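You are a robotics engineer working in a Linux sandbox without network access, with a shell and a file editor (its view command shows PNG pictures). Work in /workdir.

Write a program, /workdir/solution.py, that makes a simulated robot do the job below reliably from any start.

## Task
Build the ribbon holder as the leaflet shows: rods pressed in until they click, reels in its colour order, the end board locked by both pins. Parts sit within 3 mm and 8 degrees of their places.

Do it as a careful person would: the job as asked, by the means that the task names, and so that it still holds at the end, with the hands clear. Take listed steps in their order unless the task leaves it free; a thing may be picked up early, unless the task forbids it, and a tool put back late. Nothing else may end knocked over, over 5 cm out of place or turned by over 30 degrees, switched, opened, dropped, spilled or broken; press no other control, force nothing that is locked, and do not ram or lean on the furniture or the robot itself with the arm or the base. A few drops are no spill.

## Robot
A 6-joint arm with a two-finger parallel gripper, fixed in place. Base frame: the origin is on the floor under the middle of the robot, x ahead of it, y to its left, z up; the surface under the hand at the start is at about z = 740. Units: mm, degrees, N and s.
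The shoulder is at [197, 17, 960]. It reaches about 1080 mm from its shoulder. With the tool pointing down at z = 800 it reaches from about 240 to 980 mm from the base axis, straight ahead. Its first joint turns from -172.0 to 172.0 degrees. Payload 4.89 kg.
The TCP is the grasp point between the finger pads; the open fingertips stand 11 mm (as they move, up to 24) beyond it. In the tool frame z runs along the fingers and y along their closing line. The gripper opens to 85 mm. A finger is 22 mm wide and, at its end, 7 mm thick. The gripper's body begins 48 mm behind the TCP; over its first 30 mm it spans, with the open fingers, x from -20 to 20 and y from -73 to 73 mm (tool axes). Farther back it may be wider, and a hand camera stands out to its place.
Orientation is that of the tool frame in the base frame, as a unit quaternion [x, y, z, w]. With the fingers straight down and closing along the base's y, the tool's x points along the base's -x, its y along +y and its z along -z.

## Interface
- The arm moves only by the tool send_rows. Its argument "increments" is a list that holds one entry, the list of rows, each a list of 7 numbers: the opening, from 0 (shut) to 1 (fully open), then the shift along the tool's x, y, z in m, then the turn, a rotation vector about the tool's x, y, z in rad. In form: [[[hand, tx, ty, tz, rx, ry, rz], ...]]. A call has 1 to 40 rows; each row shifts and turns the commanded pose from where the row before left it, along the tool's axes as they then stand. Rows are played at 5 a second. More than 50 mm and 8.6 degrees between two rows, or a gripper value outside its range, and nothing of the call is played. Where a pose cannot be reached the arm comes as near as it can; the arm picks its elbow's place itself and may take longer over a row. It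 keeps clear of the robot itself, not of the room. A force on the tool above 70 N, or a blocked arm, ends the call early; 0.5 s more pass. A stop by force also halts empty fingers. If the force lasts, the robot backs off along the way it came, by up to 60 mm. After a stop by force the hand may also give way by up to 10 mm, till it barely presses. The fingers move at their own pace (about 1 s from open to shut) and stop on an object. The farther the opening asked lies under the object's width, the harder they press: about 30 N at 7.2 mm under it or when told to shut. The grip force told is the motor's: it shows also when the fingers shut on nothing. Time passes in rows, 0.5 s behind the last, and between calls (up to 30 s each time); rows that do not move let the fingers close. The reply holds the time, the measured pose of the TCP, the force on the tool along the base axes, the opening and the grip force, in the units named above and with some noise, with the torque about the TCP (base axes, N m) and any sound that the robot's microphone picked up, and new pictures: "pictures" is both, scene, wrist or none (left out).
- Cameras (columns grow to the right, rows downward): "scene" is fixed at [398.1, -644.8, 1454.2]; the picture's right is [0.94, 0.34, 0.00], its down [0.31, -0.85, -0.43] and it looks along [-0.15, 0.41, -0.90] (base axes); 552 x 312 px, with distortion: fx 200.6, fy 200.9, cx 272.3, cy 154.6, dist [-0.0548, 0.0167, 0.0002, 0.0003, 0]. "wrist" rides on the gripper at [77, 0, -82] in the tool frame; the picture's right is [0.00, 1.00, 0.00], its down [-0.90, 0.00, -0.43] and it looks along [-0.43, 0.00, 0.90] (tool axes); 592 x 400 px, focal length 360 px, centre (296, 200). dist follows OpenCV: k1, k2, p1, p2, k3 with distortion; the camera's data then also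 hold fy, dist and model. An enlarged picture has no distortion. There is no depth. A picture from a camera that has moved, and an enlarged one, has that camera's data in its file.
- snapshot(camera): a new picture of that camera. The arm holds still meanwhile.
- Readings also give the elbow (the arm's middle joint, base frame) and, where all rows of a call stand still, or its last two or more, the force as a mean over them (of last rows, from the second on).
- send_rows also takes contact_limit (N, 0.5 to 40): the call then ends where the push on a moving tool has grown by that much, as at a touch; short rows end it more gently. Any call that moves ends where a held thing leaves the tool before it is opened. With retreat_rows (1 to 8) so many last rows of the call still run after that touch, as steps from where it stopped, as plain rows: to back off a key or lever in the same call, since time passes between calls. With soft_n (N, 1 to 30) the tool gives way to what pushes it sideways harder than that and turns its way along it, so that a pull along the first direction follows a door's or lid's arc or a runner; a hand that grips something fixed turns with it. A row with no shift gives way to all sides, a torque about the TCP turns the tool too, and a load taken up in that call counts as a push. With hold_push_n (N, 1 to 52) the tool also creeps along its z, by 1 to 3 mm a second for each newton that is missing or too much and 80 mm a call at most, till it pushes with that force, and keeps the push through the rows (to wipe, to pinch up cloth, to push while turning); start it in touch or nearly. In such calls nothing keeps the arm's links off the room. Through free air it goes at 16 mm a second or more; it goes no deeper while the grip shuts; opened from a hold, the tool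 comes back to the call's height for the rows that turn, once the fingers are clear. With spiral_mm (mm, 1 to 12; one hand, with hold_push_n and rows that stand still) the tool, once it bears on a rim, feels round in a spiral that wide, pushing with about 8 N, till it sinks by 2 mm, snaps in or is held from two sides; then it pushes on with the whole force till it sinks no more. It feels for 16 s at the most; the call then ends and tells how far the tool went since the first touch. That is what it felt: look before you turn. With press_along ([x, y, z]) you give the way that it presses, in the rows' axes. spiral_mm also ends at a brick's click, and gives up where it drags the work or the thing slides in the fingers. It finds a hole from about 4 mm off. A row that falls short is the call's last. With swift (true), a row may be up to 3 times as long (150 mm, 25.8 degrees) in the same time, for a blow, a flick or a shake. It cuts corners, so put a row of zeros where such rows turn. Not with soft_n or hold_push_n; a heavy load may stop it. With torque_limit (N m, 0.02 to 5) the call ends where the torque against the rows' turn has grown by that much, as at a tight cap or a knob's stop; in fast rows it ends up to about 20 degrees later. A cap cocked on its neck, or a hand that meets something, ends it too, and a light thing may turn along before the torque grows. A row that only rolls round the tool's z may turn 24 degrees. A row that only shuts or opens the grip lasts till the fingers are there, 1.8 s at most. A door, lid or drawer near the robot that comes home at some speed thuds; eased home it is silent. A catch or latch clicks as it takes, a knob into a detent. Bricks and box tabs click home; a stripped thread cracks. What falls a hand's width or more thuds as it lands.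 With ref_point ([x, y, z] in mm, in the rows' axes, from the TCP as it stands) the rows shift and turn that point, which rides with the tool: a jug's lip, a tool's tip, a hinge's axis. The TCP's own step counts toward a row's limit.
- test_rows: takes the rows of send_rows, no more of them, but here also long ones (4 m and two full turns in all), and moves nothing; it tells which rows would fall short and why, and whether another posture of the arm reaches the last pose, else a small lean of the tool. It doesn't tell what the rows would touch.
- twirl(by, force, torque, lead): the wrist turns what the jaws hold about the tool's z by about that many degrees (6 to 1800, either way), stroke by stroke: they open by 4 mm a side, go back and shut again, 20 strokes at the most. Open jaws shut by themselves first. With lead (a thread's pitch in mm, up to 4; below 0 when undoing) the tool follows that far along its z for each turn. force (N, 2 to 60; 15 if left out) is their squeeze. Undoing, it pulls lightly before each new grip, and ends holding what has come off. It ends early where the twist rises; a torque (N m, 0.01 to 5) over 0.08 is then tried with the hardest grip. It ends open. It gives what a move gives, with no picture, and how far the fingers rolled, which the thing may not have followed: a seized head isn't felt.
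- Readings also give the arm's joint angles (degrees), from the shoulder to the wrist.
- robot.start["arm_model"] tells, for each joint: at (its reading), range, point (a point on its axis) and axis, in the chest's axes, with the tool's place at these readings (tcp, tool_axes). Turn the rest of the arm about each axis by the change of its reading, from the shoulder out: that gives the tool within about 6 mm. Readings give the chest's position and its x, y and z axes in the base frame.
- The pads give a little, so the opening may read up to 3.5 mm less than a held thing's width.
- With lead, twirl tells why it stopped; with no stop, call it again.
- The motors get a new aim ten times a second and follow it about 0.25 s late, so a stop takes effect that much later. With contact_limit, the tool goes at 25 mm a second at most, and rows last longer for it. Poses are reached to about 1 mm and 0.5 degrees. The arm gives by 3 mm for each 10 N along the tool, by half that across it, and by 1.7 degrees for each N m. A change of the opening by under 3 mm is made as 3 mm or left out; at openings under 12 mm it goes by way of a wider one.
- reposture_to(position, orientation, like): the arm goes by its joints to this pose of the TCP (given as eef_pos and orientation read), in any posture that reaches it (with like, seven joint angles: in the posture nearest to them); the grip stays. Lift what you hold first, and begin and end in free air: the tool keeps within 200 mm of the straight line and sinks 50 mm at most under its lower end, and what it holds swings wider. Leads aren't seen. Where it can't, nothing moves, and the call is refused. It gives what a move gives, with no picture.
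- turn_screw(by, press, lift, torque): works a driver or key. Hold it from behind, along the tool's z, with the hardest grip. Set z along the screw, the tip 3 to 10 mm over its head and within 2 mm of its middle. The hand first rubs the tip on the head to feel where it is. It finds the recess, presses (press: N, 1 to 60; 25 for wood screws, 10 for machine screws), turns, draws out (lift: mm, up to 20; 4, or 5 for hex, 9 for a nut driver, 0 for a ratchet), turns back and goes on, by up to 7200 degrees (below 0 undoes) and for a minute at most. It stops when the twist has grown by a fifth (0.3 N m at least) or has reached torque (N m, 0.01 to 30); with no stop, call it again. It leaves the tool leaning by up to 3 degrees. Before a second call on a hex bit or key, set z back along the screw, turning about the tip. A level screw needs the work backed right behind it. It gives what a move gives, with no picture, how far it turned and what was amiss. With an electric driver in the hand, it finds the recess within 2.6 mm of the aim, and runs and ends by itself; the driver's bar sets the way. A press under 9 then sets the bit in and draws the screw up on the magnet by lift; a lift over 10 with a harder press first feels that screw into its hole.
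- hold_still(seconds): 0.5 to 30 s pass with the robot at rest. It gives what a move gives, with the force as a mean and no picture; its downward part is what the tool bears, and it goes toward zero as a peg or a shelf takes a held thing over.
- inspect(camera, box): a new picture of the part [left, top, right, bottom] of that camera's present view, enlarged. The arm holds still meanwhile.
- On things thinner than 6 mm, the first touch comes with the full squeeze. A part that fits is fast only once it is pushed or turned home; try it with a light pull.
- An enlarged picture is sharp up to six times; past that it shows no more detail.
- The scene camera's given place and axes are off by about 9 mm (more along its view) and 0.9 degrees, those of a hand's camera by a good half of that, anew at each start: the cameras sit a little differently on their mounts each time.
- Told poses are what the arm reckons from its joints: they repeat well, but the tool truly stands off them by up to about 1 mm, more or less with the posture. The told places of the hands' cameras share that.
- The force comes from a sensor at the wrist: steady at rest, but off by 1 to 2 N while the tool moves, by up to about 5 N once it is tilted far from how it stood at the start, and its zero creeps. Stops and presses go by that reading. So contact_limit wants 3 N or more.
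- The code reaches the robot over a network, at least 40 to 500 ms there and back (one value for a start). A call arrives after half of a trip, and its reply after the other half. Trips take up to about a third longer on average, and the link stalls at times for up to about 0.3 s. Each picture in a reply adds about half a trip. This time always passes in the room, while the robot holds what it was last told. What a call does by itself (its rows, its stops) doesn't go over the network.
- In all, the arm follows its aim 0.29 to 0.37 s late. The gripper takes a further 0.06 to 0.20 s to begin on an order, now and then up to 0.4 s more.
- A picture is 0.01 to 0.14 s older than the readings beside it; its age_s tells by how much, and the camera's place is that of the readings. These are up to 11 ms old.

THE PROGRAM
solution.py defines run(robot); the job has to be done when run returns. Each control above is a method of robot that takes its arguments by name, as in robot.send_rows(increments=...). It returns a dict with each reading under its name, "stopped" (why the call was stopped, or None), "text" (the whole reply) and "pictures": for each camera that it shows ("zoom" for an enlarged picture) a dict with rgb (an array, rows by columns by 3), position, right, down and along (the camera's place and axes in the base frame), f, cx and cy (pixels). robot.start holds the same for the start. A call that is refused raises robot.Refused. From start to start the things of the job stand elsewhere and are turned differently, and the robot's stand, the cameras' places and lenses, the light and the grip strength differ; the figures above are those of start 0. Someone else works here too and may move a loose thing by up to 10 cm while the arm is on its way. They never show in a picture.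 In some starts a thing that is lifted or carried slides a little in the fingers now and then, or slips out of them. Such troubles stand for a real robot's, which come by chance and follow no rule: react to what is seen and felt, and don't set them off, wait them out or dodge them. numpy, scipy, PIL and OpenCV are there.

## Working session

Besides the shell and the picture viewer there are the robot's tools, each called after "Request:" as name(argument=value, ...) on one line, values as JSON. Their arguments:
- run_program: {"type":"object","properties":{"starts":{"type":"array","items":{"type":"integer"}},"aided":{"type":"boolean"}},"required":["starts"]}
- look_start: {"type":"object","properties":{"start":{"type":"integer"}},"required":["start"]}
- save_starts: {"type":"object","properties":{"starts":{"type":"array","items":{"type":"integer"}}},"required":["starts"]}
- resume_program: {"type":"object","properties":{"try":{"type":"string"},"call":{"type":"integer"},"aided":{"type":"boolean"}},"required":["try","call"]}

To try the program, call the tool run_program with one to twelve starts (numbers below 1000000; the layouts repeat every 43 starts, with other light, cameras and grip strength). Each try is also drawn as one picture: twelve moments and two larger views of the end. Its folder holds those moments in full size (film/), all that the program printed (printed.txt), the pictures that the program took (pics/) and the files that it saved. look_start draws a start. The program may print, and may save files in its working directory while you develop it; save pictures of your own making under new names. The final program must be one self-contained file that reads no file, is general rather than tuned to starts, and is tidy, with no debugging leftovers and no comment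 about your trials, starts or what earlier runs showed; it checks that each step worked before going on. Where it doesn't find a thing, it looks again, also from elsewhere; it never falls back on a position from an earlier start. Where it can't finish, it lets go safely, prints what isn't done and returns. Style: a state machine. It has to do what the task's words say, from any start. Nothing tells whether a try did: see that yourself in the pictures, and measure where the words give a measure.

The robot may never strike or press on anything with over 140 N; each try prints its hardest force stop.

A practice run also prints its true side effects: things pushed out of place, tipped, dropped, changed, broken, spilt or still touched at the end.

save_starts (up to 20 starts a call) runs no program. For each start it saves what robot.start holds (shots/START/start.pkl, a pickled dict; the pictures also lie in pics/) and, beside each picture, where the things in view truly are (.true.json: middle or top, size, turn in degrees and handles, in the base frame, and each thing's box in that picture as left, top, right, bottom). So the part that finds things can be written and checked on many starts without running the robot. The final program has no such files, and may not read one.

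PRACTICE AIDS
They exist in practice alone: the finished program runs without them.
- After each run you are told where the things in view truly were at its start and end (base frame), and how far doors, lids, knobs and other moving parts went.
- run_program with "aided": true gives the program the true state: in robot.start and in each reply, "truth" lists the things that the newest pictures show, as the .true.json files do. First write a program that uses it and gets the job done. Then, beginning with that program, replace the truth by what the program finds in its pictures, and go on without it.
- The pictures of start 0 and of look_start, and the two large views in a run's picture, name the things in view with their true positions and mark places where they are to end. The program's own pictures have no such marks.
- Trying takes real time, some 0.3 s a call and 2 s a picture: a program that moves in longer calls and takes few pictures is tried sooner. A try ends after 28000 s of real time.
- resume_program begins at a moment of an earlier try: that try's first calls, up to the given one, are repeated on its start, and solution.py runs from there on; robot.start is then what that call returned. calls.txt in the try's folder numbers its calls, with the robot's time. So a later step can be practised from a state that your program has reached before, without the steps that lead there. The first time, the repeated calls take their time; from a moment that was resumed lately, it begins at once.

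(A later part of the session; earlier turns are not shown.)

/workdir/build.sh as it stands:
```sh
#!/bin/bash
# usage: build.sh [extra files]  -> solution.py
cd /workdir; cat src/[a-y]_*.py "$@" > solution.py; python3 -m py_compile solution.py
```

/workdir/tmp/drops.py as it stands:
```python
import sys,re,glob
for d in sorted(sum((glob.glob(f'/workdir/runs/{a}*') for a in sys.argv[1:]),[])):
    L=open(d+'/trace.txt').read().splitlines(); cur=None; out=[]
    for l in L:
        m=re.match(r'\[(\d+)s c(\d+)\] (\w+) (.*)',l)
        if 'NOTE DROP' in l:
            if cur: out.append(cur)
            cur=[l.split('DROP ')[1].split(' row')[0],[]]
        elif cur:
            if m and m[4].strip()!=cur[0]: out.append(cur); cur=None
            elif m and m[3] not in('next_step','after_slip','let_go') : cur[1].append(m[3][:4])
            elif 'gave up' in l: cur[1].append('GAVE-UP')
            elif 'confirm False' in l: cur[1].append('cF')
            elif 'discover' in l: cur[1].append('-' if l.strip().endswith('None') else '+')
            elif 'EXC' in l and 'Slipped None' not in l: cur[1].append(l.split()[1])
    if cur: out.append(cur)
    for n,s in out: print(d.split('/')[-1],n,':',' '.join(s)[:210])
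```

```bash
cd /workdir && python3 odd.py 045 | cut -c1-230; grep -n "near pin" -A5 runs/045_start186/trace.txt | cut -c1-220 | head -70
```

```text
== 045_start181 cpu 18.64118      NOTE links (165, 'take', 
   [520s c260] report  | NOTE links (165, 'take', 'orange reel') (231, 'fit_reel', 'green reel')
== 045_start184 cpu 18.26969      NOTE links (147, 'take', 
   [481s c264] report  | NOTE links (147, 'take', 'green reel') (220, 'take', 'blue reel')
== 045_start186 cpu 24.30999      NOTE links (173, 'take', 
   [17s c14] survey  | discover reel pink None
   [171s c106] search pink reel
   [171s c106] search pink reel | discover reel pink (array([-182.7,   91.2,   38.2]), 3, array([-57. ,   5.7,   0.2]))
   [459s c261] carry near pin | measure 0.63 shift [-7.1  0.1  3.4] turn [ -0.5 -12.5  -0.2] holder [ 0.5  0.1 -0.6] w 17.7
   [464s c263] put_down near pin
   [464s c263] put_down near pin | measure 0.8 shift [ 4.5 -0.4  0.2] turn [ 1.  14.6  0.3] holder [-0.  0.  0.] w 17.7
   [539s c294] report  | NOTE links (173, 'take', 'green reel') (256, 'take', 'green reel')
== 045_start189 cpu 19.53390      NOTE links (148, 'take', 
   [511s c264] report  | NOTE links (148, 'take', 'green reel') (219, 'take', 'orange reel')
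== 045_start192 cpu 21.24595      NOTE links (147, 'take', 
   [337s c186] carry blue reel | measure 0.64 shift [-0.2 -0.3 -0.2] turn [ 0.1 -3.4  0.2] holder [-0.7 -0.1  0.1] w 53.6
   [378s c208] carry end board | measure 0.8 shift [0.1 0.1 4.6] turn [-0.2 -0.2 -0. ] holder [-0.4  0.2  0.4] w 12.0
   [493s c264] report  | NOTE links (147, 'take', 'green reel') (219, 'take', 'blue reel')
== 045_start195 cpu 18.25187      NOTE links (152, 'take', 
   [514s c261] report  | NOTE links (152, 'take', 'red reel') (234, 'take', 'green reel')
== 045_start198 cpu 18.54725      NOTE links (95, 'take', '
   [521s c260] report  | NOTE links (95, 'take', 'far pin') (227, 'let_go', 'red reel')
== 045_start201 cpu 22.99821      NOTE links (140, 'take', 
   [43s c26] search far rod
   [43s c26] search far rod | discover rod pale wood (array([ 317. , -110.4,   30.4]), 3, array([-57.2,  -2.4,   0.1]))
   [97s c54] search near rod
   [97s c54] search near rod | discover rod pale wood (array([ 319.1, -162.5,   30.7]), 3, array([-57.2,  -2.5,  -0.3]))
   [549s c284] report  | NOTE links (140, 'take', 'red reel') (222, 'take', 'blue reel')
== 045_start204 cpu 27.59780      NOTE links (144, 'let_go'
   [153s c89] carry orange reel | EXC Slipped stopped in row 23: the held thing left the tool; the commanded pose is now the measured one
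   [159s c91] after_slip orange reel
   [164s c93] search orange reel
   [164s c93] search orange reel | discover reel orange (array([224.5,  25.6,  16.3]), 3, array([-0. , -0. , 57.3]))
   [196s c107] carry orange reel | measure 0.89 shift [-1.  -0.5  4.1] turn [-0.  -1.1  0.3] holder [-0.8  0.2 -0.6] w 53.7
   [257s c137] back_off pink reel
   [259s c138] carry pink reel | measure 0.6 shift [16.5  0.1  0. ] turn [ -0.  -21.   -0.2] holder [-0.8  0.5 -0.3] w 53.2
   [283s c152] press pink reel
   [496s c263] locate far pin | confirm False pin [213.7  48.3  22.9] moved [0. 0.] axis [ 0.3 -0.5 57.3]
   [500s c265] search far pin
   [500s c265] search far pin | discover pin red (array([265. ,  88.7,   8.6]), 3, array([ 55.2, -15.5,   0.2]))
   [576s c299] carry near pin | measure 0.71 shift [-4.1 -0.6  6.5] turn [-0.1  4.8 -0. ] holder [-1.   0.2 -0.1] w 17.6
   [581s c301] put_down near pin
   [581s c301] put_down near pin | measure 0.86 shift [ 3.2  0.4 -5. ] turn [-0.3 -3.9 -0.1] holder [ 0. -0.  0.] w 17.6
   [642s c329] report  | NOTE links (144, 'let_go', 'far pin') (154, 'take', 'orange reel')
== 045_start207 cpu 18.90326      NOTE links (148, 'take', 
   [441s c260] report  | NOTE links (148, 'take', 'green reel') (214, 'fit_reel', 'green reel')
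== 045_start210 cpu 19.69266      NOTE links (140, 'take', 
   [452s c262] report  | NOTE links (140, 'take', 'purple reel') (225, 'take', 'orange reel')
== 045_start213 cpu 19.95860      NOTE links (154, 'take', 
   [471s c262] report  | NOTE links (154, 'take', 'red reel') (237, 'fit_reel', 'red reel')
209:[444s c253] locate near pin
210-     confirm True pin [409.6 148.9  19.1] moved [2.  0.2] axis [ 0.4 -0.7 57.3] 
211:[448s c255] approach near pin
212-     confirm True pin [410.2 149.   19.1] moved [0.6 0.6] axis [ 0.1 -0.3 57.3] 
213-     grasp mounts 17 34 tcp [420.8 148.9  40.3] z [-3.1  0.  -9.5] y [-0. 10.  0.]
214:[452s c257] take near pin
215-     rows 10 lim 5 tcp [420.3 148.8  40.8] off None F [ 1.2 -0.6  0.8] w 34.3  []
216-     rows 6 lim 20 tcp [421.1 149.3  62.5] off [283.9  87.8  16.4] F [ 0.9 -0.5 -0.1] w 17.7  []
217:[459s c261] carry near pin
218-     measure 0.63 shift [-7.1  0.1  3.4] turn [ -0.5 -12.5  -0.2] holder [ 0.5  0.1 -0.6] w 17.7 
219:[464s c263] put_down near pin
220-     measure 0.8 shift [ 4.5 -0.4  0.2] turn [ 1.  14.6  0.3] holder [-0.  0.  0.] w 17.7 
221-     rows 20 lim 4 tcp [416.2 264.3  41.6] off None F [-0.5 -1.6  2.7] w 17.7  []
222:[483s c272] next_step near pin
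223:[483s c272] locate near pin
224-     confirm True pin [409.3 271.2  19.6] moved [2.4 0.4] axis [ 0.5 -0.7 57.3] 
225:[494s c275] approach near pin
226-     confirm True pin [410.2 270.5  19.7] moved [1.1 0.5] axis [ 0.2 -0.3 57.3] 
227-     grasp mounts 17 34 tcp [419.3 265.1  40.8] z [-2.7  1.6 -9.5] y [5.  8.7 0. ]
228:[505s c278] take near pin
229-     rows 10 lim 5 tcp [419.8 265.   41.5] off None F [ 0.3 -0.7  0.4] w 34.3  []
230-     rows 6 lim 20 tcp [420.1 265.1  63.7] off None F [ 0.3 -0.8  0.3] w 17.7  []
231:[513s c282] carry near pin
232-     measure 0.64 shift [-0.2  0.1  0.2] turn [ 0.3 -0.4  0.1] holder [ 0.4  0.1 -0.6] w 17.7 
233:[522s c287] fit_pin near pin
234-     rows 15 lim 8 tcp [138.7 -61.8  45.3] off [ 0.2  0.1 -0.8] F [1.4 0.2 1.9] w 17.7 stopped in row 15: the force on the tool changed by as much as was ask []
235:[525s c288] let_go near pin
236:[529s c291] check near pin
237-     proud -2.0 
238:[536s c293] next_step near pin
239-[536s c293] finish 
240-     rows 12 lim 10 tcp [133.9 -61.8 198.5] off None F [ 0.6 -0.4  0.2] w 25.2  []
241-[539s c294] report 
242-     NOTE links (173, 'take', 'green reel') (256, 'take', 'green reel')
243-cpu 24.309993321
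```

```bash
cd /workdir && sed -n '/\[153s c89\]/,/next_step red reel/p' runs/045_start204/trace.txt | cut -c1-210; grep -n "ONLY_\|QUICK_" -r tmp/*.sh *.sh tmp/*.py 2>/dev/null | head; sed -n 60,100p tmp/drop.py; cat tmp/drop_now.py | head -8
```

```text
[153s c89] carry orange reel
     rows 23 lim None tcp [157.3  40.1  59.2] off [100.6   0.9  -0.1] F [1.5 1.1 0.3] w 32.7 stopped in row 23: the held thing left the tool; the commanded pose is []
   EXC Slipped stopped in row 23: the held thing left the tool; the commanded pose is now the measured one 
[159s c91] after_slip orange reel
     rows 10 lim 15 tcp [157.3  39.8 104.6] off None F [ 1.4  1.  -0.6] w 0.0  []
[164s c93] next_step orange reel
[164s c93] search orange reel
     discover reel orange (array([224.5,  25.6,  16.3]), 3, array([-0. , -0. , 57.3])) 
[175s c99] next_step orange reel
[175s c99] locate orange reel
     confirm True reel [224.6  25.9  16.6] moved [0.4 0.3] axis [ 0.1 -0.2 57.3] 
[181s c101] approach orange reel
     confirm True reel [224.   25.9  16.7] moved [0.6 0.1] axis [ 0.1 -0.3 57.3] 
     grasp mounts 54 70 tcp [229.1  22.9  24.8] z [-6.   3.5 -7.2] y [5.  8.7 0. ]
[188s c103] take orange reel
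     rows 10 lim 5 tcp [228.6  22.9  24.7] off None F [2.8 2.4 2.5] w 70.5  []
     rows 6 lim 20 tcp [228.8  22.9  46.8] off [171.8 -12.3 -13.4] F [3.  2.5 1.5] w 53.7  []
[196s c107] carry orange reel
     measure 0.89 shift [-1.  -0.5  4.1] turn [-0.  -1.1  0.3] holder [-0.8  0.2 -0.6] w 53.7 
     measure 0.92 shift [-0. -0.  0.] turn [-0.1  0.   0.1] holder [-1.2  0.7 -0.5] w 53.7 
[214s c114] fit_reel orange reel
     rows 25 lim 8 tcp [63.8 38.7 59.8] off [ 1.  -0.7  0.5] F [3.6 3.2 0.5] w 53.7  []
     rows 2 lim 8 tcp [62.9 38.5 60. ] off [ 0.1 -0.9  0.7] F [4.1 3.5 0.5] w 53.7  []
[221s c116] let_go orange reel
[226s c119] check orange reel
     proud -1.3 
[228s c121] next_step orange reel
[228s c121] locate pink reel
     confirm True reel [-165.3  -75.3   35.5] moved [1.7 0.6] axis [56.9 -6.3  0.1] 
[231s c123] approach pink reel
     confirm True reel [-165.3  -74.7   35.7] moved [0.7 0.3] axis [56.9 -6.6  0.1] 
     grasp mounts 54 70 tcp [-160.2  -75.3   43.5] z [-3.7  0.5 -9.3] y [-1.2 -9.9 -0. ]
[234s c125] take pink reel
     rows 10 lim 5 tcp [-160.2  -75.5   44.2] off None F [1.8 1.5 0.8] w 70.5  []
     rows 6 lim 20 tcp [-160.2  -75.3   66. ] off [-216.6 -112.9    6. ] F [1.4 1.2 0.4] w 53.7  []
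[242s c129] carry pink reel
     measure 0.68 shift [-0.1 -0.6  0.4] turn [0.1 0.5 0.3] holder [-0.9  0.6 -0.1] w 53.7 
[249s c132] fit_reel pink reel
     rows 16 lim 8 tcp [117.7  40.2  61.5] off [25.9  0.7  0.8] F [0.7 0.1 2.2] w 53.2 stopped in row 11: the force on the tool changed by as much as was ask []
     rows 8 lim 8 tcp [117.7  39.8  61.9] off [25.9  0.6  0.3] F [1.4 1.6 1.1] w 53.2 stopped in row 3: the force on the tool changed by as much as was aske []
     rows 8 lim 8 tcp [117.8  40.   62.2] off [26.   0.4 -0.4] F [ 2.2  1.4 -0.3] w 53.2 stopped in row 3: the force on the tool changed by as much as was aske []
[257s c137] back_off pink reel
     rows 8 lim 20 tcp [149.8  39.9  61.9] off [57.9  0.4 -0.7] F [ 1.1  1.2 -0.1] w 53.2  []
[259s c138] carry pink reel
     measure 0.6 shift [16.5  0.1  0. ] turn [ -0.  -21.   -0.2] holder [-0.8  0.5 -0.3] w 53.2 
     measure 0.84 shift [0.  0.1 0. ] turn [-0.   0.  -0.1] holder [-0.5  0.5  0.2] w 53.2 
[271s c145] fit_reel pink reel
     rows 15 lim 8 tcp [77.6 40.3 62.9] off [2.3 0.4 0.1] F [ 6.4 -1.5  0.5] w 53.2  []
     rows 2 lim 8 tcp [77.5 40.1 63. ] off [2.2 0.2 0.3] F [13.1 -2.6  0.9] w 53.2  []
[276s c147] let_go pink reel
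[281s c150] check pink reel
     proud 5.7 
[283s c152] press pink reel
     rows 11 lim 5 tcp [131.8  38.1  86.3] off None F [ 1.  -0.1  1.1] w 0.0  []
     rows 6 lim 10 tcp [117.5  38.2  86.4] off None F [1.2 0.1 1. ] w 0.0  []
[294s c158] check pink reel
     proud -0.4 
[296s c160] next_step pink reel
[296s c160] locate red reel
     confirm True reel [-223.2  -68.2   35.5] moved [1.6 0.4] axis [-56.9   6.6  -0. ] 
[299s c162] approach red reel
     confirm True reel [-223.7  -68.2   35.8] moved [0.5 0.2] axis [56.9 -6.4  0.1] 
     grasp mounts 54 70 tcp [-216.1  -69.1   43.6] z [-3.7  0.5 -9.3] y [-1.1 -9.9 -0. ]
[302s c164] take red reel
     rows 10 lim 5 tcp [-216.7  -68.7   44.6] off None F [1.2 1.2 1. ] w 70.5  []
     rows 6 lim 20 tcp [-216.9  -68.7   66.5] off [-313.5 -107.     5.4] F [1.2 0.8 0.6] w 53.7  []
[310s c168] carry red reel
     measure 0.77 shift [-0.6 -0.3  0.2] turn [0.1 0.4 0.1] holder [-0.9  0.3 -0.3] w 53.7 
[317s c171] fit_reel red reel
     rows 33 lim 8 tcp [ 20.  -40.1  60.9] off [ 0.2 -0.7  0.5] F [3.1 1.1 0.2] w 53.7  []
[325s c172] let_go red reel
[329s c175] check red reel
     proud -0.8 
[331s c177] next_step red reel
mkdrop.sh:3:sed -e "s/ONLY_, DROPS_/$1, $2/; s/QUICK_/$3/" tmp/drop.py > tmp/drop_now.py
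tmp/drop.py:3:_ONLY, _DROPS = ONLY_, DROPS_
tmp/drop.py:4:_QUICK = QUICK_

# ---- development only: drops parts on purpose
_ONLY, _DROPS = ('rod','board'), {'board':0}
_QUICK = 0
_rng = np.random.default_rng()
_count, _want = {}, {}
_next = Job.next_step
def next_step(self):
```

```bash
cd /workdir && cat mkdrop.sh && ./mkdrop.sh "('rod','reel')" "{'reel':0.6}" 0 && tail -50 solution.py | head -12
```

```text
#!/bin/bash
# usage: mkdrop.sh "('rod','pin')" "{'rod':1}" quick
sed -e "s/ONLY_, DROPS_/$1, $2/; s/QUICK_/$3/" tmp/drop.py > tmp/drop_now.py
./build.sh tmp/tail.py tmp/drop_now.py
    finally:
        pickle.dump(_LOG, open('log.pkl', 'wb'))
        say('     NOTE links', now.get('lc'), now.get('lz'))
        say('cpu', time.process_time())

# ---- development only: drops parts on purpose
_ONLY, _DROPS = ('rod','reel'), {'reel':0.6}
_QUICK = 0
_rng = np.random.default_rng()
_count, _want = {}, {}
_next = Job.next_step
def next_step(self):
```

Request:
run_program(starts=[226,269,312,257,245,252,227,235,247,250])

```text
start 226: the program ran to its end; ended at 475 s after 277 calls; force stops 0; side effects: none; picture: runs/046_start226/film.png
truly, at the start (base frame, mm): locking pin middle [444.0, 456.0, 761.0], turned -3.0 degrees; locking pin middle [406.0, 251.0, 766.0], turned -125.0 degrees; end board middle [310.0, 216.0, 791.0], turned -125.0 degrees; red ribbon reel middle [417.0, 857.0, 776.0], turned 168.0 degrees; yellow ribbon reel middle [320.0, 763.0, 776.0], turned 168.0 degrees; green ribbon reel middle [422.0, 917.0, 776.0], turned 168.0 degrees; blue ribbon reel middle [326.0, 835.0, 776.0], turned 168.0 degrees; purple ribbon reel middle [406.0, 736.0, 776.0], turned 168.0 degrees; orange ribbon reel middle [332.0, 907.0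, 776.0], turned 168.0 degrees; pink ribbon reel middle [412.0, 798.0, 776.0], turned 168.0 degrees; holder rod middle [323.0, 328.0, 771.0], turned 53.0 degrees; holder rod middle [365.0, 298.0, 771.0], turned 53.0 degrees
truly, at the end (base frame, mm): red ribbon reel middle [387.0, 636.0, 791.0], turned 0.0 degrees; yellow ribbon reel middle [387.0, 610.0, 791.0], turned 2.0 degrees; green ribbon reel middle [387.0, 584.0, 791.0], turned 1.0 degrees; blue ribbon reel middle [387.0, 557.0, 791.0], turned 180.0 degrees; purple ribbon reel middle [463.0, 632.0, 791.0], turned 180.0 degrees; orange ribbon reel middle [463.0, 597.0, 791.0], turned 179.0 degrees; pink ribbon reel middle [463.0, 562.0, 791.0], turned 5.0 degrees; holder rod middle [387.0, 593.0, 792.0], turned 2.0 degrees; holder rod middle [463.0, 593.0, 792.0], turned 4.0 degrees; ribbon holder leaflet middle [627.0, 665.0, 873.0], turned -94.0 degrees; reel cradle middle [370.0, 831.0, 748.0], turned -95.0 degrees
The purple reel has left the fingers; looking for it.
The orange reel has left the fingers; looking for it.
The blue reel has left the fingers; looking for it.
The ribbon holder is built.

start 269: the program ran to its end; ended at 451 s after 235 calls; force stops 0; side effects: none; picture: runs/046_start269/film.png
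truly, at the start (base frame, mm): locking pin middle [444.0, 456.0, 761.0], turned -3.0 degrees; locking pin middle [406.0, 251.0, 766.0], turned -125.0 degrees; end board middle [310.0, 216.0, 791.0], turned -125.0 degrees; red ribbon reel middle [417.0, 857.0, 776.0], turned 168.0 degrees; yellow ribbon reel middle [320.0, 763.0, 776.0], turned 168.0 degrees; green ribbon reel middle [422.0, 917.0, 776.0], turned 168.0 degrees; blue ribbon reel middle [326.0, 835.0, 776.0], turned 168.0 degrees; purple ribbon reel middle [406.0, 736.0, 776.0], turned 168.0 degrees; orange ribbon reel middle [332.0, 907.0, 776.0], turned 168.0 degrees; pink ribbon reel middle [412.0, 798.0, 776.0], turned 168.0 degrees; holder rod middle [323.0, 328.0, 771.0], turned 53.0 degrees; holder rod middle [365.0, 298.0, 771.0], turned 53.0 degrees; rod rest middle [352.0, 275.0, 755.0], turned -125.0 degrees
truly, at the end (base frame, mm): locking pin middle [444.0, 456.0, 761.0], turned -3.0 degrees; locking pin middle [406.0, 251.0, 766.0], turned -125.0 degrees; end board middle [310.0, 216.0, 791.0], turned -125.0 degrees; red ribbon reel middle [387.0, 636.0, 791.0], turned 0.0 degrees; yellow ribbon reel middle [387.0, 610.0, 791.0], turned 1.0 degrees; green ribbon reel middle [387.0, 584.0, 791.0], turned 8.0 degrees; blue ribbon reel middle [387.0, 558.0, 791.0], turned 7.0 degrees; purple ribbon reel middle [463.0, 632.0, 791.0], turned 180.0 degrees; orange ribbon reel middle [463.0, 596.0, 791.0], turned 135.0 degrees; pink ribbon reel middle [463.0, 561.0, 791.0], turned 0.0 degrees; holder rod middle [387.0, 593.0, 792.0], turned 9.0 degrees; holder rod middle [463.0, 593.0, 792.0], turned 147.0 degrees; ribbon holder leaflet middle [627.0, 665.0, 873.0], turned -94.0 degrees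; rod rest middle [352.0, 275.0, 755.0], turned -125.0 degrees; reel cradle middle [370.0, 831.0, 748.0], turned -95.0 degrees
The pink reel has left the fingers; looking for it.
Setting the pink reel down, to take it anew.
The ribbon holder is built.

start 312: the program ran to its end; ended at 2277 s after 731 calls; force stops 0; side effects: none; picture: runs/046_start312/film.png
truly, at the start (base frame, mm): locking pin middle [443.0, 457.0, 761.0], turned -3.0 degrees; locking pin middle [406.0, 251.0, 766.0], turned -125.0 degrees; end board middle [310.0, 216.0, 791.0], turned -125.0 degrees; red ribbon reel middle [416.0, 857.0, 776.0], turned 168.0 degrees; yellow ribbon reel middle [320.0, 763.0, 776.0], turned 168.0 degrees; green ribbon reel middle [421.0, 917.0, 776.0], turned 168.0 degrees; blue ribbon reel middle [326.0, 835.0, 776.0], turned 168.0 degrees; purple ribbon reel middle [406.0, 736.0, 776.0], turned 168.0 degrees; orange ribbon reel middle [332.0, 907.0, 776.0], turned 168.0 degrees; pink ribbon reel middle [411.0, 799.0, 776.0], turned 168.0 degrees; holder rod middle [323.0, 328.0, 771.0], turned 53.0 degrees; holder rod middle [365.0, 298.0, 771.0], turned 53.0 degrees; rod rest middle [351.0, 275.0, 755.0], turned -125.0 degrees; ribbon holder leaflet middle [627.0, 665.0, 873.0], turned -94.0 degrees
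truly, at the end (base frame, mm): locking pin middle [443.0, 413.0, 749.0], turned -21.0 degrees; red ribbon reel middle [597.0, 220.0, 767.0], turned 0.0 degrees; yellow ribbon reel middle [387.0, 602.0, 791.0], turned 178.0 degrees; green ribbon reel middle [513.0, 634.0, 779.0], turned 12.0 degrees; blue ribbon reel middle [387.0, 558.0, 791.0], turned 0.0 degrees; purple ribbon reel middle [422.0, 632.0, 781.0], turned 0.0 degrees; orange ribbon reel middle [462.0, 597.0, 791.0], turned -180.0 degrees; pink ribbon reel middle [463.0, 563.0, 791.0], turned 54.0 degrees; holder rod middle [387.0, 594.0, 792.0], turned 6.0 degrees; holder rod middle [463.0, 594.0, 792.0], turned 5.0 degrees; ribbon holder leaflet middle [627.0, 665.0, 873.0], turned -94.0 degrees; rod rest middle [352.0, 275.0, 755.0], turned -125.0 degrees; reel cradle middle [370.0, 831.0, 748.0], turned -95.0 degrees
The purple reel has left the fingers; looking for it.
gave up purple reel
The orange reel has left the fingers; looking for it.
Setting the red reel down, to take it anew.
Setting the red reel down, to take it anew.
Setting the red reel down, to take it anew.
Setting the red reel down, to take it anew.
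Setting the red reel down, to take it anew.
Setting the red reel down, to take it anew.
Setting the red reel down, to take it anew.
Setting the red reel down, to take it anew.
Setting the red reel down, to take it anew.
Setting the red reel down, to take it anew.
Setting the red reel down, to take it anew.
Setting the red reel down, to take it anew.
Setting the red reel down, to take it anew.
Setting the red reel down, to take it anew.
Setting the red reel down, to take it anew.
Setting the red reel down, to take it anew.
Setting the red reel down, to take it anew.
Setting the red reel down, to take it anew.
Setting the red reel down, to take it anew.
Setting the red reel down, to take it anew.
Setting the red reel down, to take it anew.
Setting the red reel down, to take it anew.
Setting the red reel down, to take it anew.
Setting the red reel down, to take it anew.
gave up red reel
gave up yellow reel
The green reel has left the fingers; looking for it.
gave up green reel
The blue reel has left the fingers; looking for it.
The ribbon holder is built.

start 257: the program ran to its end; ended at 700 s after 324 calls; force stops 0; side effects: none; picture: runs/046_start257/film.png
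truly, at the start (base frame, mm): locking pin middle [480.0, 311.0, 761.0], turned 113.0 degrees; locking pin middle [394.0, 334.0, 766.0], turned -100.0 degrees; end board middle [323.0, 261.0, 791.0], turned -100.0 degrees; red ribbon reel middle [362.0, 823.0, 776.0], turned -173.0 degrees; yellow ribbon reel middle [303.0, 702.0, 776.0], turned -173.0 degrees; green ribbon reel middle [347.0, 881.0, 776.0], turned -173.0 degrees; blue ribbon reel middle [285.0, 772.0, 776.0], turned -173.0 degrees; purple ribbon reel middle [393.0, 705.0, 776.0], turned -173.0 degrees; orange ribbon reel middle [266.0, 842.0, 776.0], turned -173.0 degrees; pink ribbon reel middle [377.0, 766.0, 776.0], turned -173.0 degrees; holder rod middle [286.0, 367.0, 771.0], turned 79.0 degrees; holder rod middle [338.0, 359.0, 771.0], turned 79.0 degrees; rod rest middle [335.0, 332.0, 755.0], turned -100.0 degrees
truly, at the end (base frame, mm): end board middle [323.0, 261.0, 791.0], turned -100.0 degrees; red ribbon reel middle [387.0, 585.0, 791.0], turned 1.0 degrees; yellow ribbon reel middle [387.0, 559.0, 791.0], turned 2.0 degrees; green ribbon reel middle [387.0, 533.0, 791.0], turned 32.0 degrees; blue ribbon reel middle [387.0, 507.0, 791.0], turned 0.0 degrees; purple ribbon reel middle [463.0, 582.0, 791.0], turned 180.0 degrees; orange ribbon reel middle [399.0, 641.0, 767.0], turned -174.0 degrees; pink ribbon reel middle [463.0, 512.0, 791.0], turned 179.0 degrees; holder rod middle [387.0, 543.0, 792.0], turned 76.0 degrees; holder rod middle [463.0, 543.0, 792.0], turned 179.0 degrees; rod rest middle [335.0, 332.0, 755.0], turned -100.0 degrees; ribbon holder leaflet middle [700.0, 618.0, 873.0], turned -86.0 degrees; reel cradle middle [327.0, 783.0, 748.0], turned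 -75.0 degrees
The purple reel has left the fingers; looking for it.
Setting the purple reel down, to take it anew.
The orange reel has left the fingers; looking for it.
gave up orange reel
The pink reel has left the fingers; looking for it.
The blue reel has left the fingers; looking for it.
The ribbon holder is built.

start 245: the program ran to its end; ended at 615 s after 520 calls; force stops 0; side effects: rh green on the floor; picture: runs/046_start245/film.png
truly, at the start (base frame, mm): locking pin middle [227.0, -561.0, 761.0], turned -86.0 degrees; locking pin middle [63.0, -653.0, 761.0], turned 71.0 degrees; end board middle [-2.0, -432.0, 791.0], turned 175.0 degrees; red ribbon reel middle [663.0, -522.0, 776.0], turned 68.0 degrees; yellow ribbon reel middle [587.0, -411.0, 776.0], turned 68.0 degrees; green ribbon reel middle [721.0, -537.0, 776.0], turned 68.0 degrees; blue ribbon reel middle [657.0, -429.0, 776.0], turned 68.0 degrees; purple ribbon reel middle [545.0, -491.0, 776.0], turned 68.0 degrees; orange ribbon reel middle [726.0, -447.0, 776.0], turned 68.0 degrees; pink ribbon reel middle [606.0, -507.0, 776.0], turned 68.0 degrees; holder rod middle [101.0, -387.0, 771.0], turned -7.0 degrees; holder rod middle [97.0, -439.0, 771.0], turned -7.0 degrees; reel cradle middle [645.0, -472.0, 748.0], turned 165.0 degrees; ribbon holder leaflet middle [404.0, -749.0, 873.0], turned -180.0 degrees
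truly, at the end (base frame, mm): locking pin middle [227.0, -561.0, 761.0], turned -86.0 degrees; locking pin middle [63.0, -653.0, 761.0], turned 71.0 degrees; end board middle [-2.0, -432.0, 791.0], turned 175.0 degrees; red ribbon reel middle [436.0, -437.0, 791.0], turned -90.0 degrees; yellow ribbon reel middle [410.0, -437.0, 791.0], turned -89.0 degrees; blue ribbon reel middle [358.0, -437.0, 791.0], turned -89.0 degrees; purple ribbon reel middle [432.0, -513.0, 791.0], turned 90.0 degrees; orange ribbon reel middle [397.0, -513.0, 791.0], turned 81.0 degrees; pink ribbon reel middle [361.0, -513.0, 791.0], turned -88.0 degrees; holder rod middle [393.0, -437.0, 792.0], turned 88.0 degrees; holder rod middle [393.0, -513.0, 792.0], turned 79.0 degrees; ribbon holder leaflet middle [404.0, -749.0, 873.0], turned -180.0 degrees; rod rest middle [70.0, -438.0, 755.0], turned 175.0 degrees; reel cradle middle [645.0, -472.0, 748.0], turned 165.0 degrees
The purple reel has left the fingers; looking for it.
The pink reel has left the fingers; looking for it.
The pink reel has left the fingers; looking for it.
The red reel has left the fingers; looking for it.
The green reel has left the fingers; looking for it.
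gave up green reel
The ribbon holder is built.

start 252: the program ran to its end; ended at 506 s after 288 calls; force stops 0; side effects: none; picture: runs/046_start252/film.png
truly, at the start (base frame, mm): locking pin middle [532.0, 352.0, 761.0], turned 44.0 degrees; locking pin middle [401.0, 257.0, 766.0], turned -99.0 degrees; end board middle [331.0, 183.0, 791.0], turned -99.0 degrees; red ribbon reel middle [464.0, 853.0, 776.0], turned -169.0 degrees; yellow ribbon reel middle [413.0, 728.0, 776.0], turned -169.0 degrees; green ribbon reel middle [444.0, 910.0, 776.0], turned -169.0 degrees; blue ribbon reel middle [390.0, 796.0, 776.0], turned -169.0 degrees; purple ribbon reel middle [502.0, 737.0, 776.0], turned -169.0 degrees; orange ribbon reel middle [367.0, 864.0, 776.0], turned -169.0 degrees; pink ribbon reel middle [482.0, 797.0, 776.0], turned -169.0 degrees; holder rod middle [292.0, 288.0, 771.0], turned 80.0 degrees; holder rod middle [344.0, 280.0, 771.0], turned 80.0 degrees; rod rest middle [342.0, 254.0, 755.0], turned -99.0 degrees
truly, at the end (base frame, mm): locking pin middle [532.0, 352.0, 761.0], turned 44.0 degrees; red ribbon reel middle [387.0, 586.0, 791.0], turned 12.0 degrees; yellow ribbon reel middle [387.0, 561.0, 791.0], turned 0.0 degrees; green ribbon reel middle [387.0, 533.0, 791.0], turned -180.0 degrees; blue ribbon reel middle [387.0, 508.0, 791.0], turned -180.0 degrees; purple ribbon reel middle [463.0, 582.0, 791.0], turned 179.0 degrees; orange ribbon reel middle [463.0, 547.0, 791.0], turned 179.0 degrees; pink ribbon reel middle [463.0, 511.0, 791.0], turned 6.0 degrees; holder rod middle [387.0, 543.0, 792.0], turned 12.0 degrees; holder rod middle [463.0, 543.0, 792.0], turned 5.0 degrees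; rod rest middle [342.0, 254.0, 755.0], turned -99.0 degrees; ribbon holder leaflet middle [706.0, 549.0, 873.0], turned -78.0 degrees; reel cradle middle [431.0, 810.0, 748.0], turned -71.0 degrees
The green reel has left the fingers; looking for it.
Setting the green reel down, to take it anew.
The blue reel has left the fingers; looking for it.
The blue reel has left the fingers; looking for it.
The ribbon holder is built.

start 227: the program ran to its end; ended at 523 s after 292 calls; force stops 0; side effects: none; picture: runs/046_start227/film.png
truly, at the start (base frame, mm): locking pin middle [415.0, 226.0, 761.0], turned -113.0 degrees; locking pin middle [462.0, 12.0, 766.0], turned -116.0 degrees; end board middle [374.0, -38.0, 791.0], turned -116.0 degrees; red ribbon reel middle [391.0, 672.0, 776.0], turned 157.0 degrees; yellow ribbon reel middle [279.0, 598.0, 776.0], turned 157.0 degrees; green ribbon reel middle [407.0, 730.0, 776.0], turned 157.0 degrees; blue ribbon reel middle [298.0, 667.0, 776.0], turned 157.0 degrees; purple ribbon reel middle [358.0, 555.0, 776.0], turned 157.0 degrees; orange ribbon reel middle [318.0, 736.0, 776.0], turned 157.0 degrees; pink ribbon reel middle [375.0, 615.0, 776.0], turned 157.0 degrees; holder rod middle [368.0, 74.0, 771.0], turned 63.0 degrees; holder rod middle [415.0, 51.0, 771.0], turned 63.0 degrees; ribbon holder leaflet middle [677.0, 295.0, 873.0], turned -89.0 degrees; rod rest middle [405.0, 26.0, 755.0], turned -116.0 degrees
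truly, at the end (base frame, mm): locking pin middle [425.0, 183.0, 749.0], turned -166.0 degrees; red ribbon reel middle [387.0, 436.0, 791.0], turned 0.0 degrees; yellow ribbon reel middle [387.0, 411.0, 791.0], turned 0.0 degrees; green ribbon reel middle [387.0, 385.0, 791.0], turned 62.0 degrees; blue ribbon reel middle [387.0, 359.0, 791.0], turned -180.0 degrees; purple ribbon reel middle [463.0, 432.0, 791.0], turned 180.0 degrees; orange ribbon reel middle [463.0, 397.0, 791.0], turned 179.0 degrees; pink ribbon reel middle [463.0, 361.0, 791.0], turned -180.0 degrees; holder rod middle [387.0, 393.0, 792.0], turned 138.0 degrees; holder rod middle [463.0, 393.0, 792.0], turned 176.0 degrees; ribbon holder leaflet middle [677.0, 295.0, 873.0], turned -89.0 degrees; reel cradle middle [340.0, 656.0, 748.0], turned -106.0 degrees; rod rest middle [404.0, 27.0, 755.0], turned -115.0 degrees
The pink reel has left the fingers; looking for it.
The red reel has left the fingers; looking for it.
The blue reel has left the fingers; looking for it.
The ribbon holder is built.

start 235: the program ran to its end; ended at 552 s after 269 calls; force stops 0; side effects: none; picture: runs/046_start235/film.png
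truly, at the start (base frame, mm): locking pin middle [534.0, 262.0, 761.0], turned 131.0 degrees; locking pin middle [408.0, 308.0, 766.0], turned -105.0 degrees; end board middle [331.0, 242.0, 791.0], turned -105.0 degrees; red ribbon reel middle [373.0, 803.0, 776.0], turned 161.0 degrees; yellow ribbon reel middle [266.0, 720.0, 776.0], turned 161.0 degrees; green ribbon reel middle [385.0, 861.0, 776.0], turned 161.0 degrees; blue ribbon reel middle [280.0, 791.0, 776.0], turned 161.0 degrees; purple ribbon reel middle [348.0, 683.0, 776.0], turned 161.0 degrees; orange ribbon reel middle [295.0, 861.0, 776.0], turned 161.0 degrees; pink ribbon reel middle [361.0, 745.0, 776.0], turned 161.0 degrees; holder rod middle [304.0, 352.0, 771.0], turned 73.0 degrees; holder rod middle [354.0, 338.0, 771.0], turned 73.0 degrees
truly, at the end (base frame, mm): end board middle [330.0, 242.0, 791.0], turned -105.0 degrees; red ribbon reel middle [387.0, 586.0, 791.0], turned 180.0 degrees; yellow ribbon reel middle [387.0, 560.0, 791.0], turned 0.0 degrees; green ribbon reel middle [387.0, 533.0, 791.0], turned 1.0 degrees; blue ribbon reel middle [387.0, 508.0, 791.0], turned 2.0 degrees; purple ribbon reel middle [463.0, 582.0, 791.0], turned 0.0 degrees; orange ribbon reel middle [463.0, 547.0, 791.0], turned 0.0 degrees; pink ribbon reel middle [463.0, 512.0, 791.0], turned 3.0 degrees; holder rod middle [387.0, 543.0, 792.0], turned 4.0 degrees; holder rod middle [463.0, 543.0, 792.0], turned 2.0 degrees; rod rest middle [349.0, 312.0, 755.0], turned -105.0 degrees; reel cradle middle [323.0, 782.0, 748.0], turned -102.0 degrees; ribbon holder leaflet middle [729.0, 600.0, 873.0], turned -84.0 degrees
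The purple reel has left the fingers; looking for it.
The orange reel has left the fingers; looking for it.
The red reel has left the fingers; looking for it.
The blue reel has left the fingers; looking for it.
The ribbon holder is built.

start 247: the program ran to its end; ended at 710 s after 360 calls; force stops 0; side effects: none; picture: runs/046_start247/film.png
truly, at the start (base frame, mm): locking pin middle [285.0, -574.0, 761.0], turned 20.0 degrees; locking pin middle [104.0, -614.0, 766.0], turned -179.0 degrees; end board middle [19.0, -557.0, 791.0], turned -179.0 degrees; red ribbon reel middle [723.0, -456.0, 776.0], turned 76.0 degrees; yellow ribbon reel middle [631.0, -357.0, 776.0], turned 76.0 degrees; green ribbon reel middle [782.0, -463.0, 776.0], turned 76.0 degrees; blue ribbon reel middle [703.0, -365.0, 776.0], turned 76.0 degrees; purple ribbon reel middle [602.0, -442.0, 776.0], turned 76.0 degrees; orange ribbon reel middle [774.0, -373.0, 776.0], turned 76.0 degrees; pink ribbon reel middle [664.0, -449.0, 776.0], turned 76.0 degrees; holder rod middle [117.0, -502.0, 771.0], turned -1.0 degrees; holder rod middle [118.0, -554.0, 771.0], turned -1.0 degrees; rod rest middle [91.0, -556.0, 755.0], turned -179.0 degrees
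truly, at the end (base frame, mm): locking pin middle [248.0, -576.0, 749.0], turned 97.0 degrees; locking pin middle [104.0, -614.0, 766.0], turned -179.0 degrees; end board middle [19.0, -557.0, 791.0], turned -179.0 degrees; red ribbon reel middle [486.0, -487.0, 791.0], turned 90.0 degrees; yellow ribbon reel middle [460.0, -487.0, 791.0], turned -87.0 degrees; green ribbon reel middle [434.0, -487.0, 791.0], turned -90.0 degrees; blue ribbon reel middle [407.0, -487.0, 791.0], turned -90.0 degrees; purple ribbon reel middle [482.0, -563.0, 791.0], turned -90.0 degrees; orange ribbon reel middle [447.0, -563.0, 791.0], turned -72.0 degrees; pink ribbon reel middle [412.0, -563.0, 791.0], turned 89.0 degrees; holder rod middle [443.0, -487.0, 792.0], turned -87.0 degrees; holder rod middle [443.0, -563.0, 792.0], turned -51.0 degrees; ribbon holder leaflet middle [524.0, -818.0, 873.0], turned -165.0 degrees; reel cradle middle [698.0, -409.0, 748.0], turned 173.0 degrees; rod rest middle [91.0, -556.0, 755.0], turned -179.0 degrees
The purple reel has left the fingers; looking for it.
Setting the purple reel down, to take it anew.
The orange reel has left the fingers; looking for it.
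The pink reel has left the fingers; looking for it.
The red reel has left the fingers; looking for it.
Setting the red reel down, to take it anew.
The green reel has left the fingers; looking for it.
The blue reel has left the fingers; looking for it.
The ribbon holder is built.

start 250: the program ran to its end; ended at 650 s after 392 calls; force stops 0; side effects: rh orange on the floor; picture: runs/046_start250/film.png
truly, at the start (base frame, mm): locking pin middle [393.0, -522.0, 761.0], turned 111.0 degrees; locking pin middle [270.0, -613.0, 766.0], turned 179.0 degrees; end board middle [187.0, -554.0, 791.0], turned 179.0 degrees; red ribbon reel middle [844.0, -520.0, 776.0], turned 108.0 degrees; yellow ribbon reel middle [714.0, -485.0, 776.0], turned 108.0 degrees; green ribbon reel middle [898.0, -494.0, 776.0], turned 108.0 degrees; blue ribbon reel middle [779.0, -453.0, 776.0], turned 108.0 degrees; purple ribbon reel middle [734.0, -573.0, 776.0], turned 108.0 degrees; orange ribbon reel middle [844.0, -422.0, 776.0], turned 108.0 degrees; pink ribbon reel middle [791.0, -545.0, 776.0], turned 108.0 degrees; holder rod middle [286.0, -501.0, 771.0], turned -2.0 degrees; holder rod middle [285.0, -553.0, 771.0], turned -2.0 degrees
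truly, at the end (base frame, mm): locking pin middle [400.0, -588.0, 749.0], turned 171.0 degrees; locking pin middle [270.0, -613.0, 766.0], turned 179.0 degrees; end board middle [187.0, -554.0, 791.0], turned 179.0 degrees; red ribbon reel middle [586.0, -487.0, 791.0], turned 87.0 degrees; yellow ribbon reel middle [561.0, -487.0, 791.0], turned -90.0 degrees; green ribbon reel middle [533.0, -487.0, 791.0], turned -86.0 degrees; blue ribbon reel middle [507.0, -487.0, 791.0], turned 90.0 degrees; purple ribbon reel middle [964.0, -968.0, 767.0], turned -63.0 degrees; pink ribbon reel middle [512.0, -563.0, 791.0], turned -90.0 degrees; holder rod middle [543.0, -487.0, 792.0], turned 87.0 degrees; holder rod middle [543.0, -563.0, 792.0], turned 89.0 degrees; rod rest middle [259.0, -555.0, 755.0], turned 179.0 degrees; ribbon holder leaflet middle [446.0, -814.0, 873.0], turned 165.0 degrees; reel cradle middle [798.0, -493.0, 748.0], turned -154.0 degrees
The purple reel has left the fingers; looking for it.
gave up purple reel
The orange reel has left the fingers; looking for it.
gave up orange reel
The pink reel has left the fingers; looking for it.
Setting the pink reel down, to take it anew.
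The yellow reel has left the fingers; looking for it.
Setting the yellow reel down, to take it anew.
The blue reel has left the fingers; looking for it.
The ribbon holder is built.
```

```bash
cd /workdir; python3 tmp/drops.py 046 | cut -c1-200; grep -h "NOTE links\|leant\|hardest" runs/046_*/trace.txt; for s in 312:purple 257:orange 245:green 250:purple 250:orange; do d=${s%:*}; c=${s#*:}; echo "--- $s"; sed -n "/NOTE DROP $c/,/gave up $c/p" runs/046_start$d/trace.txt | grep -v "next_step\|refused" | cut -c1-170 | head -14; done
```

```text
046_start226 purple reel : sear + loca appr take carr fit_ chec
046_start226 orange reel : sear + sear + loca appr take carr fit_ chec
046_start226 blue reel : sear + sear + loca appr take carr fit_ chec
046_start227 pink reel : sear + sear + loca appr take carr fit_ chec
046_start227 red reel : sear + loca appr take carr fit_ chec
046_start227 blue reel : sear + sear + loca appr take carr fit_ chec
046_start235 purple reel : sear + loca appr take carr fit_ chec
046_start235 orange reel : sear + loca appr take carr fit_ chec
046_start235 red reel : sear + loca appr take carr fit_ chec
046_start235 blue reel : sear + loca appr take carr fit_ chec
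046_start245 purple reel : chec sear + sear + loca appr take carr fit_ chec
046_start245 pink reel : sear + sear + loca appr take carr Slipped sear + loca appr take carr fit_ chec
046_start245 red reel : sear + loca appr take carr fit_ chec
046_start245 green reel : sear - loca swee sear - loca swee fini GAVE-UP
046_start247 purple reel : sear + loca appr take put_ loca appr take carr fit_ chec
046_start247 orange reel : sear + loca appr take carr fit_ chec
046_start247 pink reel : sear + loca appr take carr fit_ chec
046_start247 red reel : chec sear - loca swee sear + loca appr take put_ loca appr take carr fit_ chec
046_start247 green reel : sear + loca appr take carr fit_ chec
046_start247 blue reel : sear + loca appr take carr fit_ chec
046_start250 purple reel : chec sear - loca swee fini GAVE-UP
046_start250 orange reel : sear - loca swee fini GAVE-UP
046_start250 pink reel : sear + sear + loca appr take put_ loca appr take carr fit_ chec
046_start250 yellow reel : sear + loca appr take put_ loca appr take carr fit_ chec
046_start250 blue reel : sear + sear + loca appr take carr fit_ chec
046_start252 green reel : sear + sear + loca appr take put_ loca appr take carr fit_ chec
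046_start252 blue reel : sear + sear + loca appr take carr Slipped sear + sear + loca appr take carr fit_ chec
046_start257 purple reel : sear + loca appr take put_ loca appr take carr fit_ chec
046_start257 orange reel : sear - loca swee sear - loca swee sear - loca swee fini GAVE-UP
046_start257 pink reel : sear + loca appr take carr fit_ chec
046_start257 blue reel : sear + loca appr take carr fit_ chec
046_start269 pink reel : sear + loca appr take put_ loca appr take carr fit_ chec
046_start312 purple reel : sear + sear + loca appr fini GAVE-UP
046_start312 orange reel : sear + loca appr take carr fit_ chec
046_start312 green reel : sear + sear + loca appr take loca appr fini GAVE-UP
046_start312 blue reel : sear + loca appr take carr fit_ chec
     NOTE links (74, 'take', 'purple reel') (161, 'take', 'purple reel')
     NOTE links (118, 'fit_reel', 'red reel') (163, 'fit_reel', 'red reel')
     NOTE links (118, 'carry', 'purple reel') (176, 'fit_reel', 'purple reel')
     NOTE links (148, 'take', 'red reel') (225, 'take', 'orange reel')
     NOTE links (132, 'take', 'orange reel') (194, 'fit_reel', 'blue reel')
     NOTE links (110, 'let_go', 'yellow reel') (116, 'take', 'blue reel')
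     NOTE links (82, 'carry', 'green reel') (114, 'take', 'green reel')
     NOTE links (117, 'carry', 'purple reel') (177, 'fit_reel', 'purple reel')
     NOTE links (127, 'take', 'green reel') (221, 'take', 'blue reel')
     NOTE links (93, 'take', 'orange reel') (212, 'take', 'orange reel')
--- 312:purple
   NOTE DROP purple reel row 7 of 17 [153.   37.4 132.3] 
   EXC Slipped None 
[124s c74] after_slip purple reel
     rows 10 lim 15 tcp [158.4  39.  185.5] off None F [ 0.8  0.4 -1.4] w 0.0  []
[129s c76] search purple reel
     discover reel purple (array([19.9, -5. , 40.7]), 3, array([57.1,  5.1,  0.1])) 
[141s c82] search purple reel
     discover reel purple (array([20.6, -4.7, 41.1]), 3, array([-57.1,  -4.5,   0.3])) 
[157s c88] locate purple reel
     confirm True reel [20.8 -4.7 41.6] moved [0.5 0.4] axis [-57.1  -4.9   0.1] 
[166s c90] approach purple reel
[166s c90] finish purple reel
   NOTE gave up purple reel
--- 257:orange
   NOTE DROP orange reel row 10 of 22 [ 86.3   4.9 132.1] heard: thud
   EXC Slipped None heard: thud
[283s c127] after_slip orange reel
     rows 10 lim 15 tcp [ 91.3   7.3 186.1] off None F [-2.5 -0.7 -0.9] w 0.0  []
[288s c129] search orange reel
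     discover reel orange None 
[301s c135] locate orange reel
[301s c135] sweep orange reel
[358s c165] search orange reel
     discover reel orange None 
[373s c171] locate orange reel
[373s c171] sweep orange reel
[379s c173] search orange reel
     discover reel orange None 
--- 245:green
   NOTE DROP green reel row 9 of 21 [ 71.6 -20.4 132.2] heard: thud
   EXC Slipped None heard: thud
[464s c274] after_slip green reel
     rows 10 lim 15 tcp [ 75.6 -21.2 184.7] off None F [ 0.5 -0.4  0.3] w 0.0  ['heard: thud']
[468s c276] search green reel
     discover reel green None 
[479s c282] locate green reel
[479s c282] sweep green reel
[544s c382] search green reel
     discover reel green None 
[562s c490] locate green reel
[562s c490] sweep green reel
[580s c499] finish green reel
   NOTE gave up green reel
--- 250:purple
   NOTE DROP purple reel row 4 of 18 [  9.7  43.2 132.2] heard: thud
   EXC Slipped None heard: thud
[106s c74] after_slip purple reel
     rows 10 lim 15 tcp [ 13.5  45.1 185.1] off None F [-0.1  0.4 -0.7] w 0.0  []
[110s c76] check purple reel
     proud None 
     proud None 
[115s c80] search purple reel
     discover reel purple None 
[126s c86] locate purple reel
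[126s c86] sweep purple reel
[185s c132] finish purple reel
   NOTE gave up purple reel
--- 250:orange
   NOTE DROP orange reel row 5 of 21 [-63.3 -37.7 132.1] 
   EXC Slipped None 
[202s c142] after_slip orange reel
     rows 10 lim 15 tcp [-59.8 -35.8 184.1] off None F [ 0.8  0.6 -0.8] w 0.0  ['heard: thud']
[207s c144] search orange reel
     discover reel orange None 
[217s c150] locate orange reel
[217s c150] sweep orange reel
[272s c196] finish orange reel
   NOTE gave up orange reel
```

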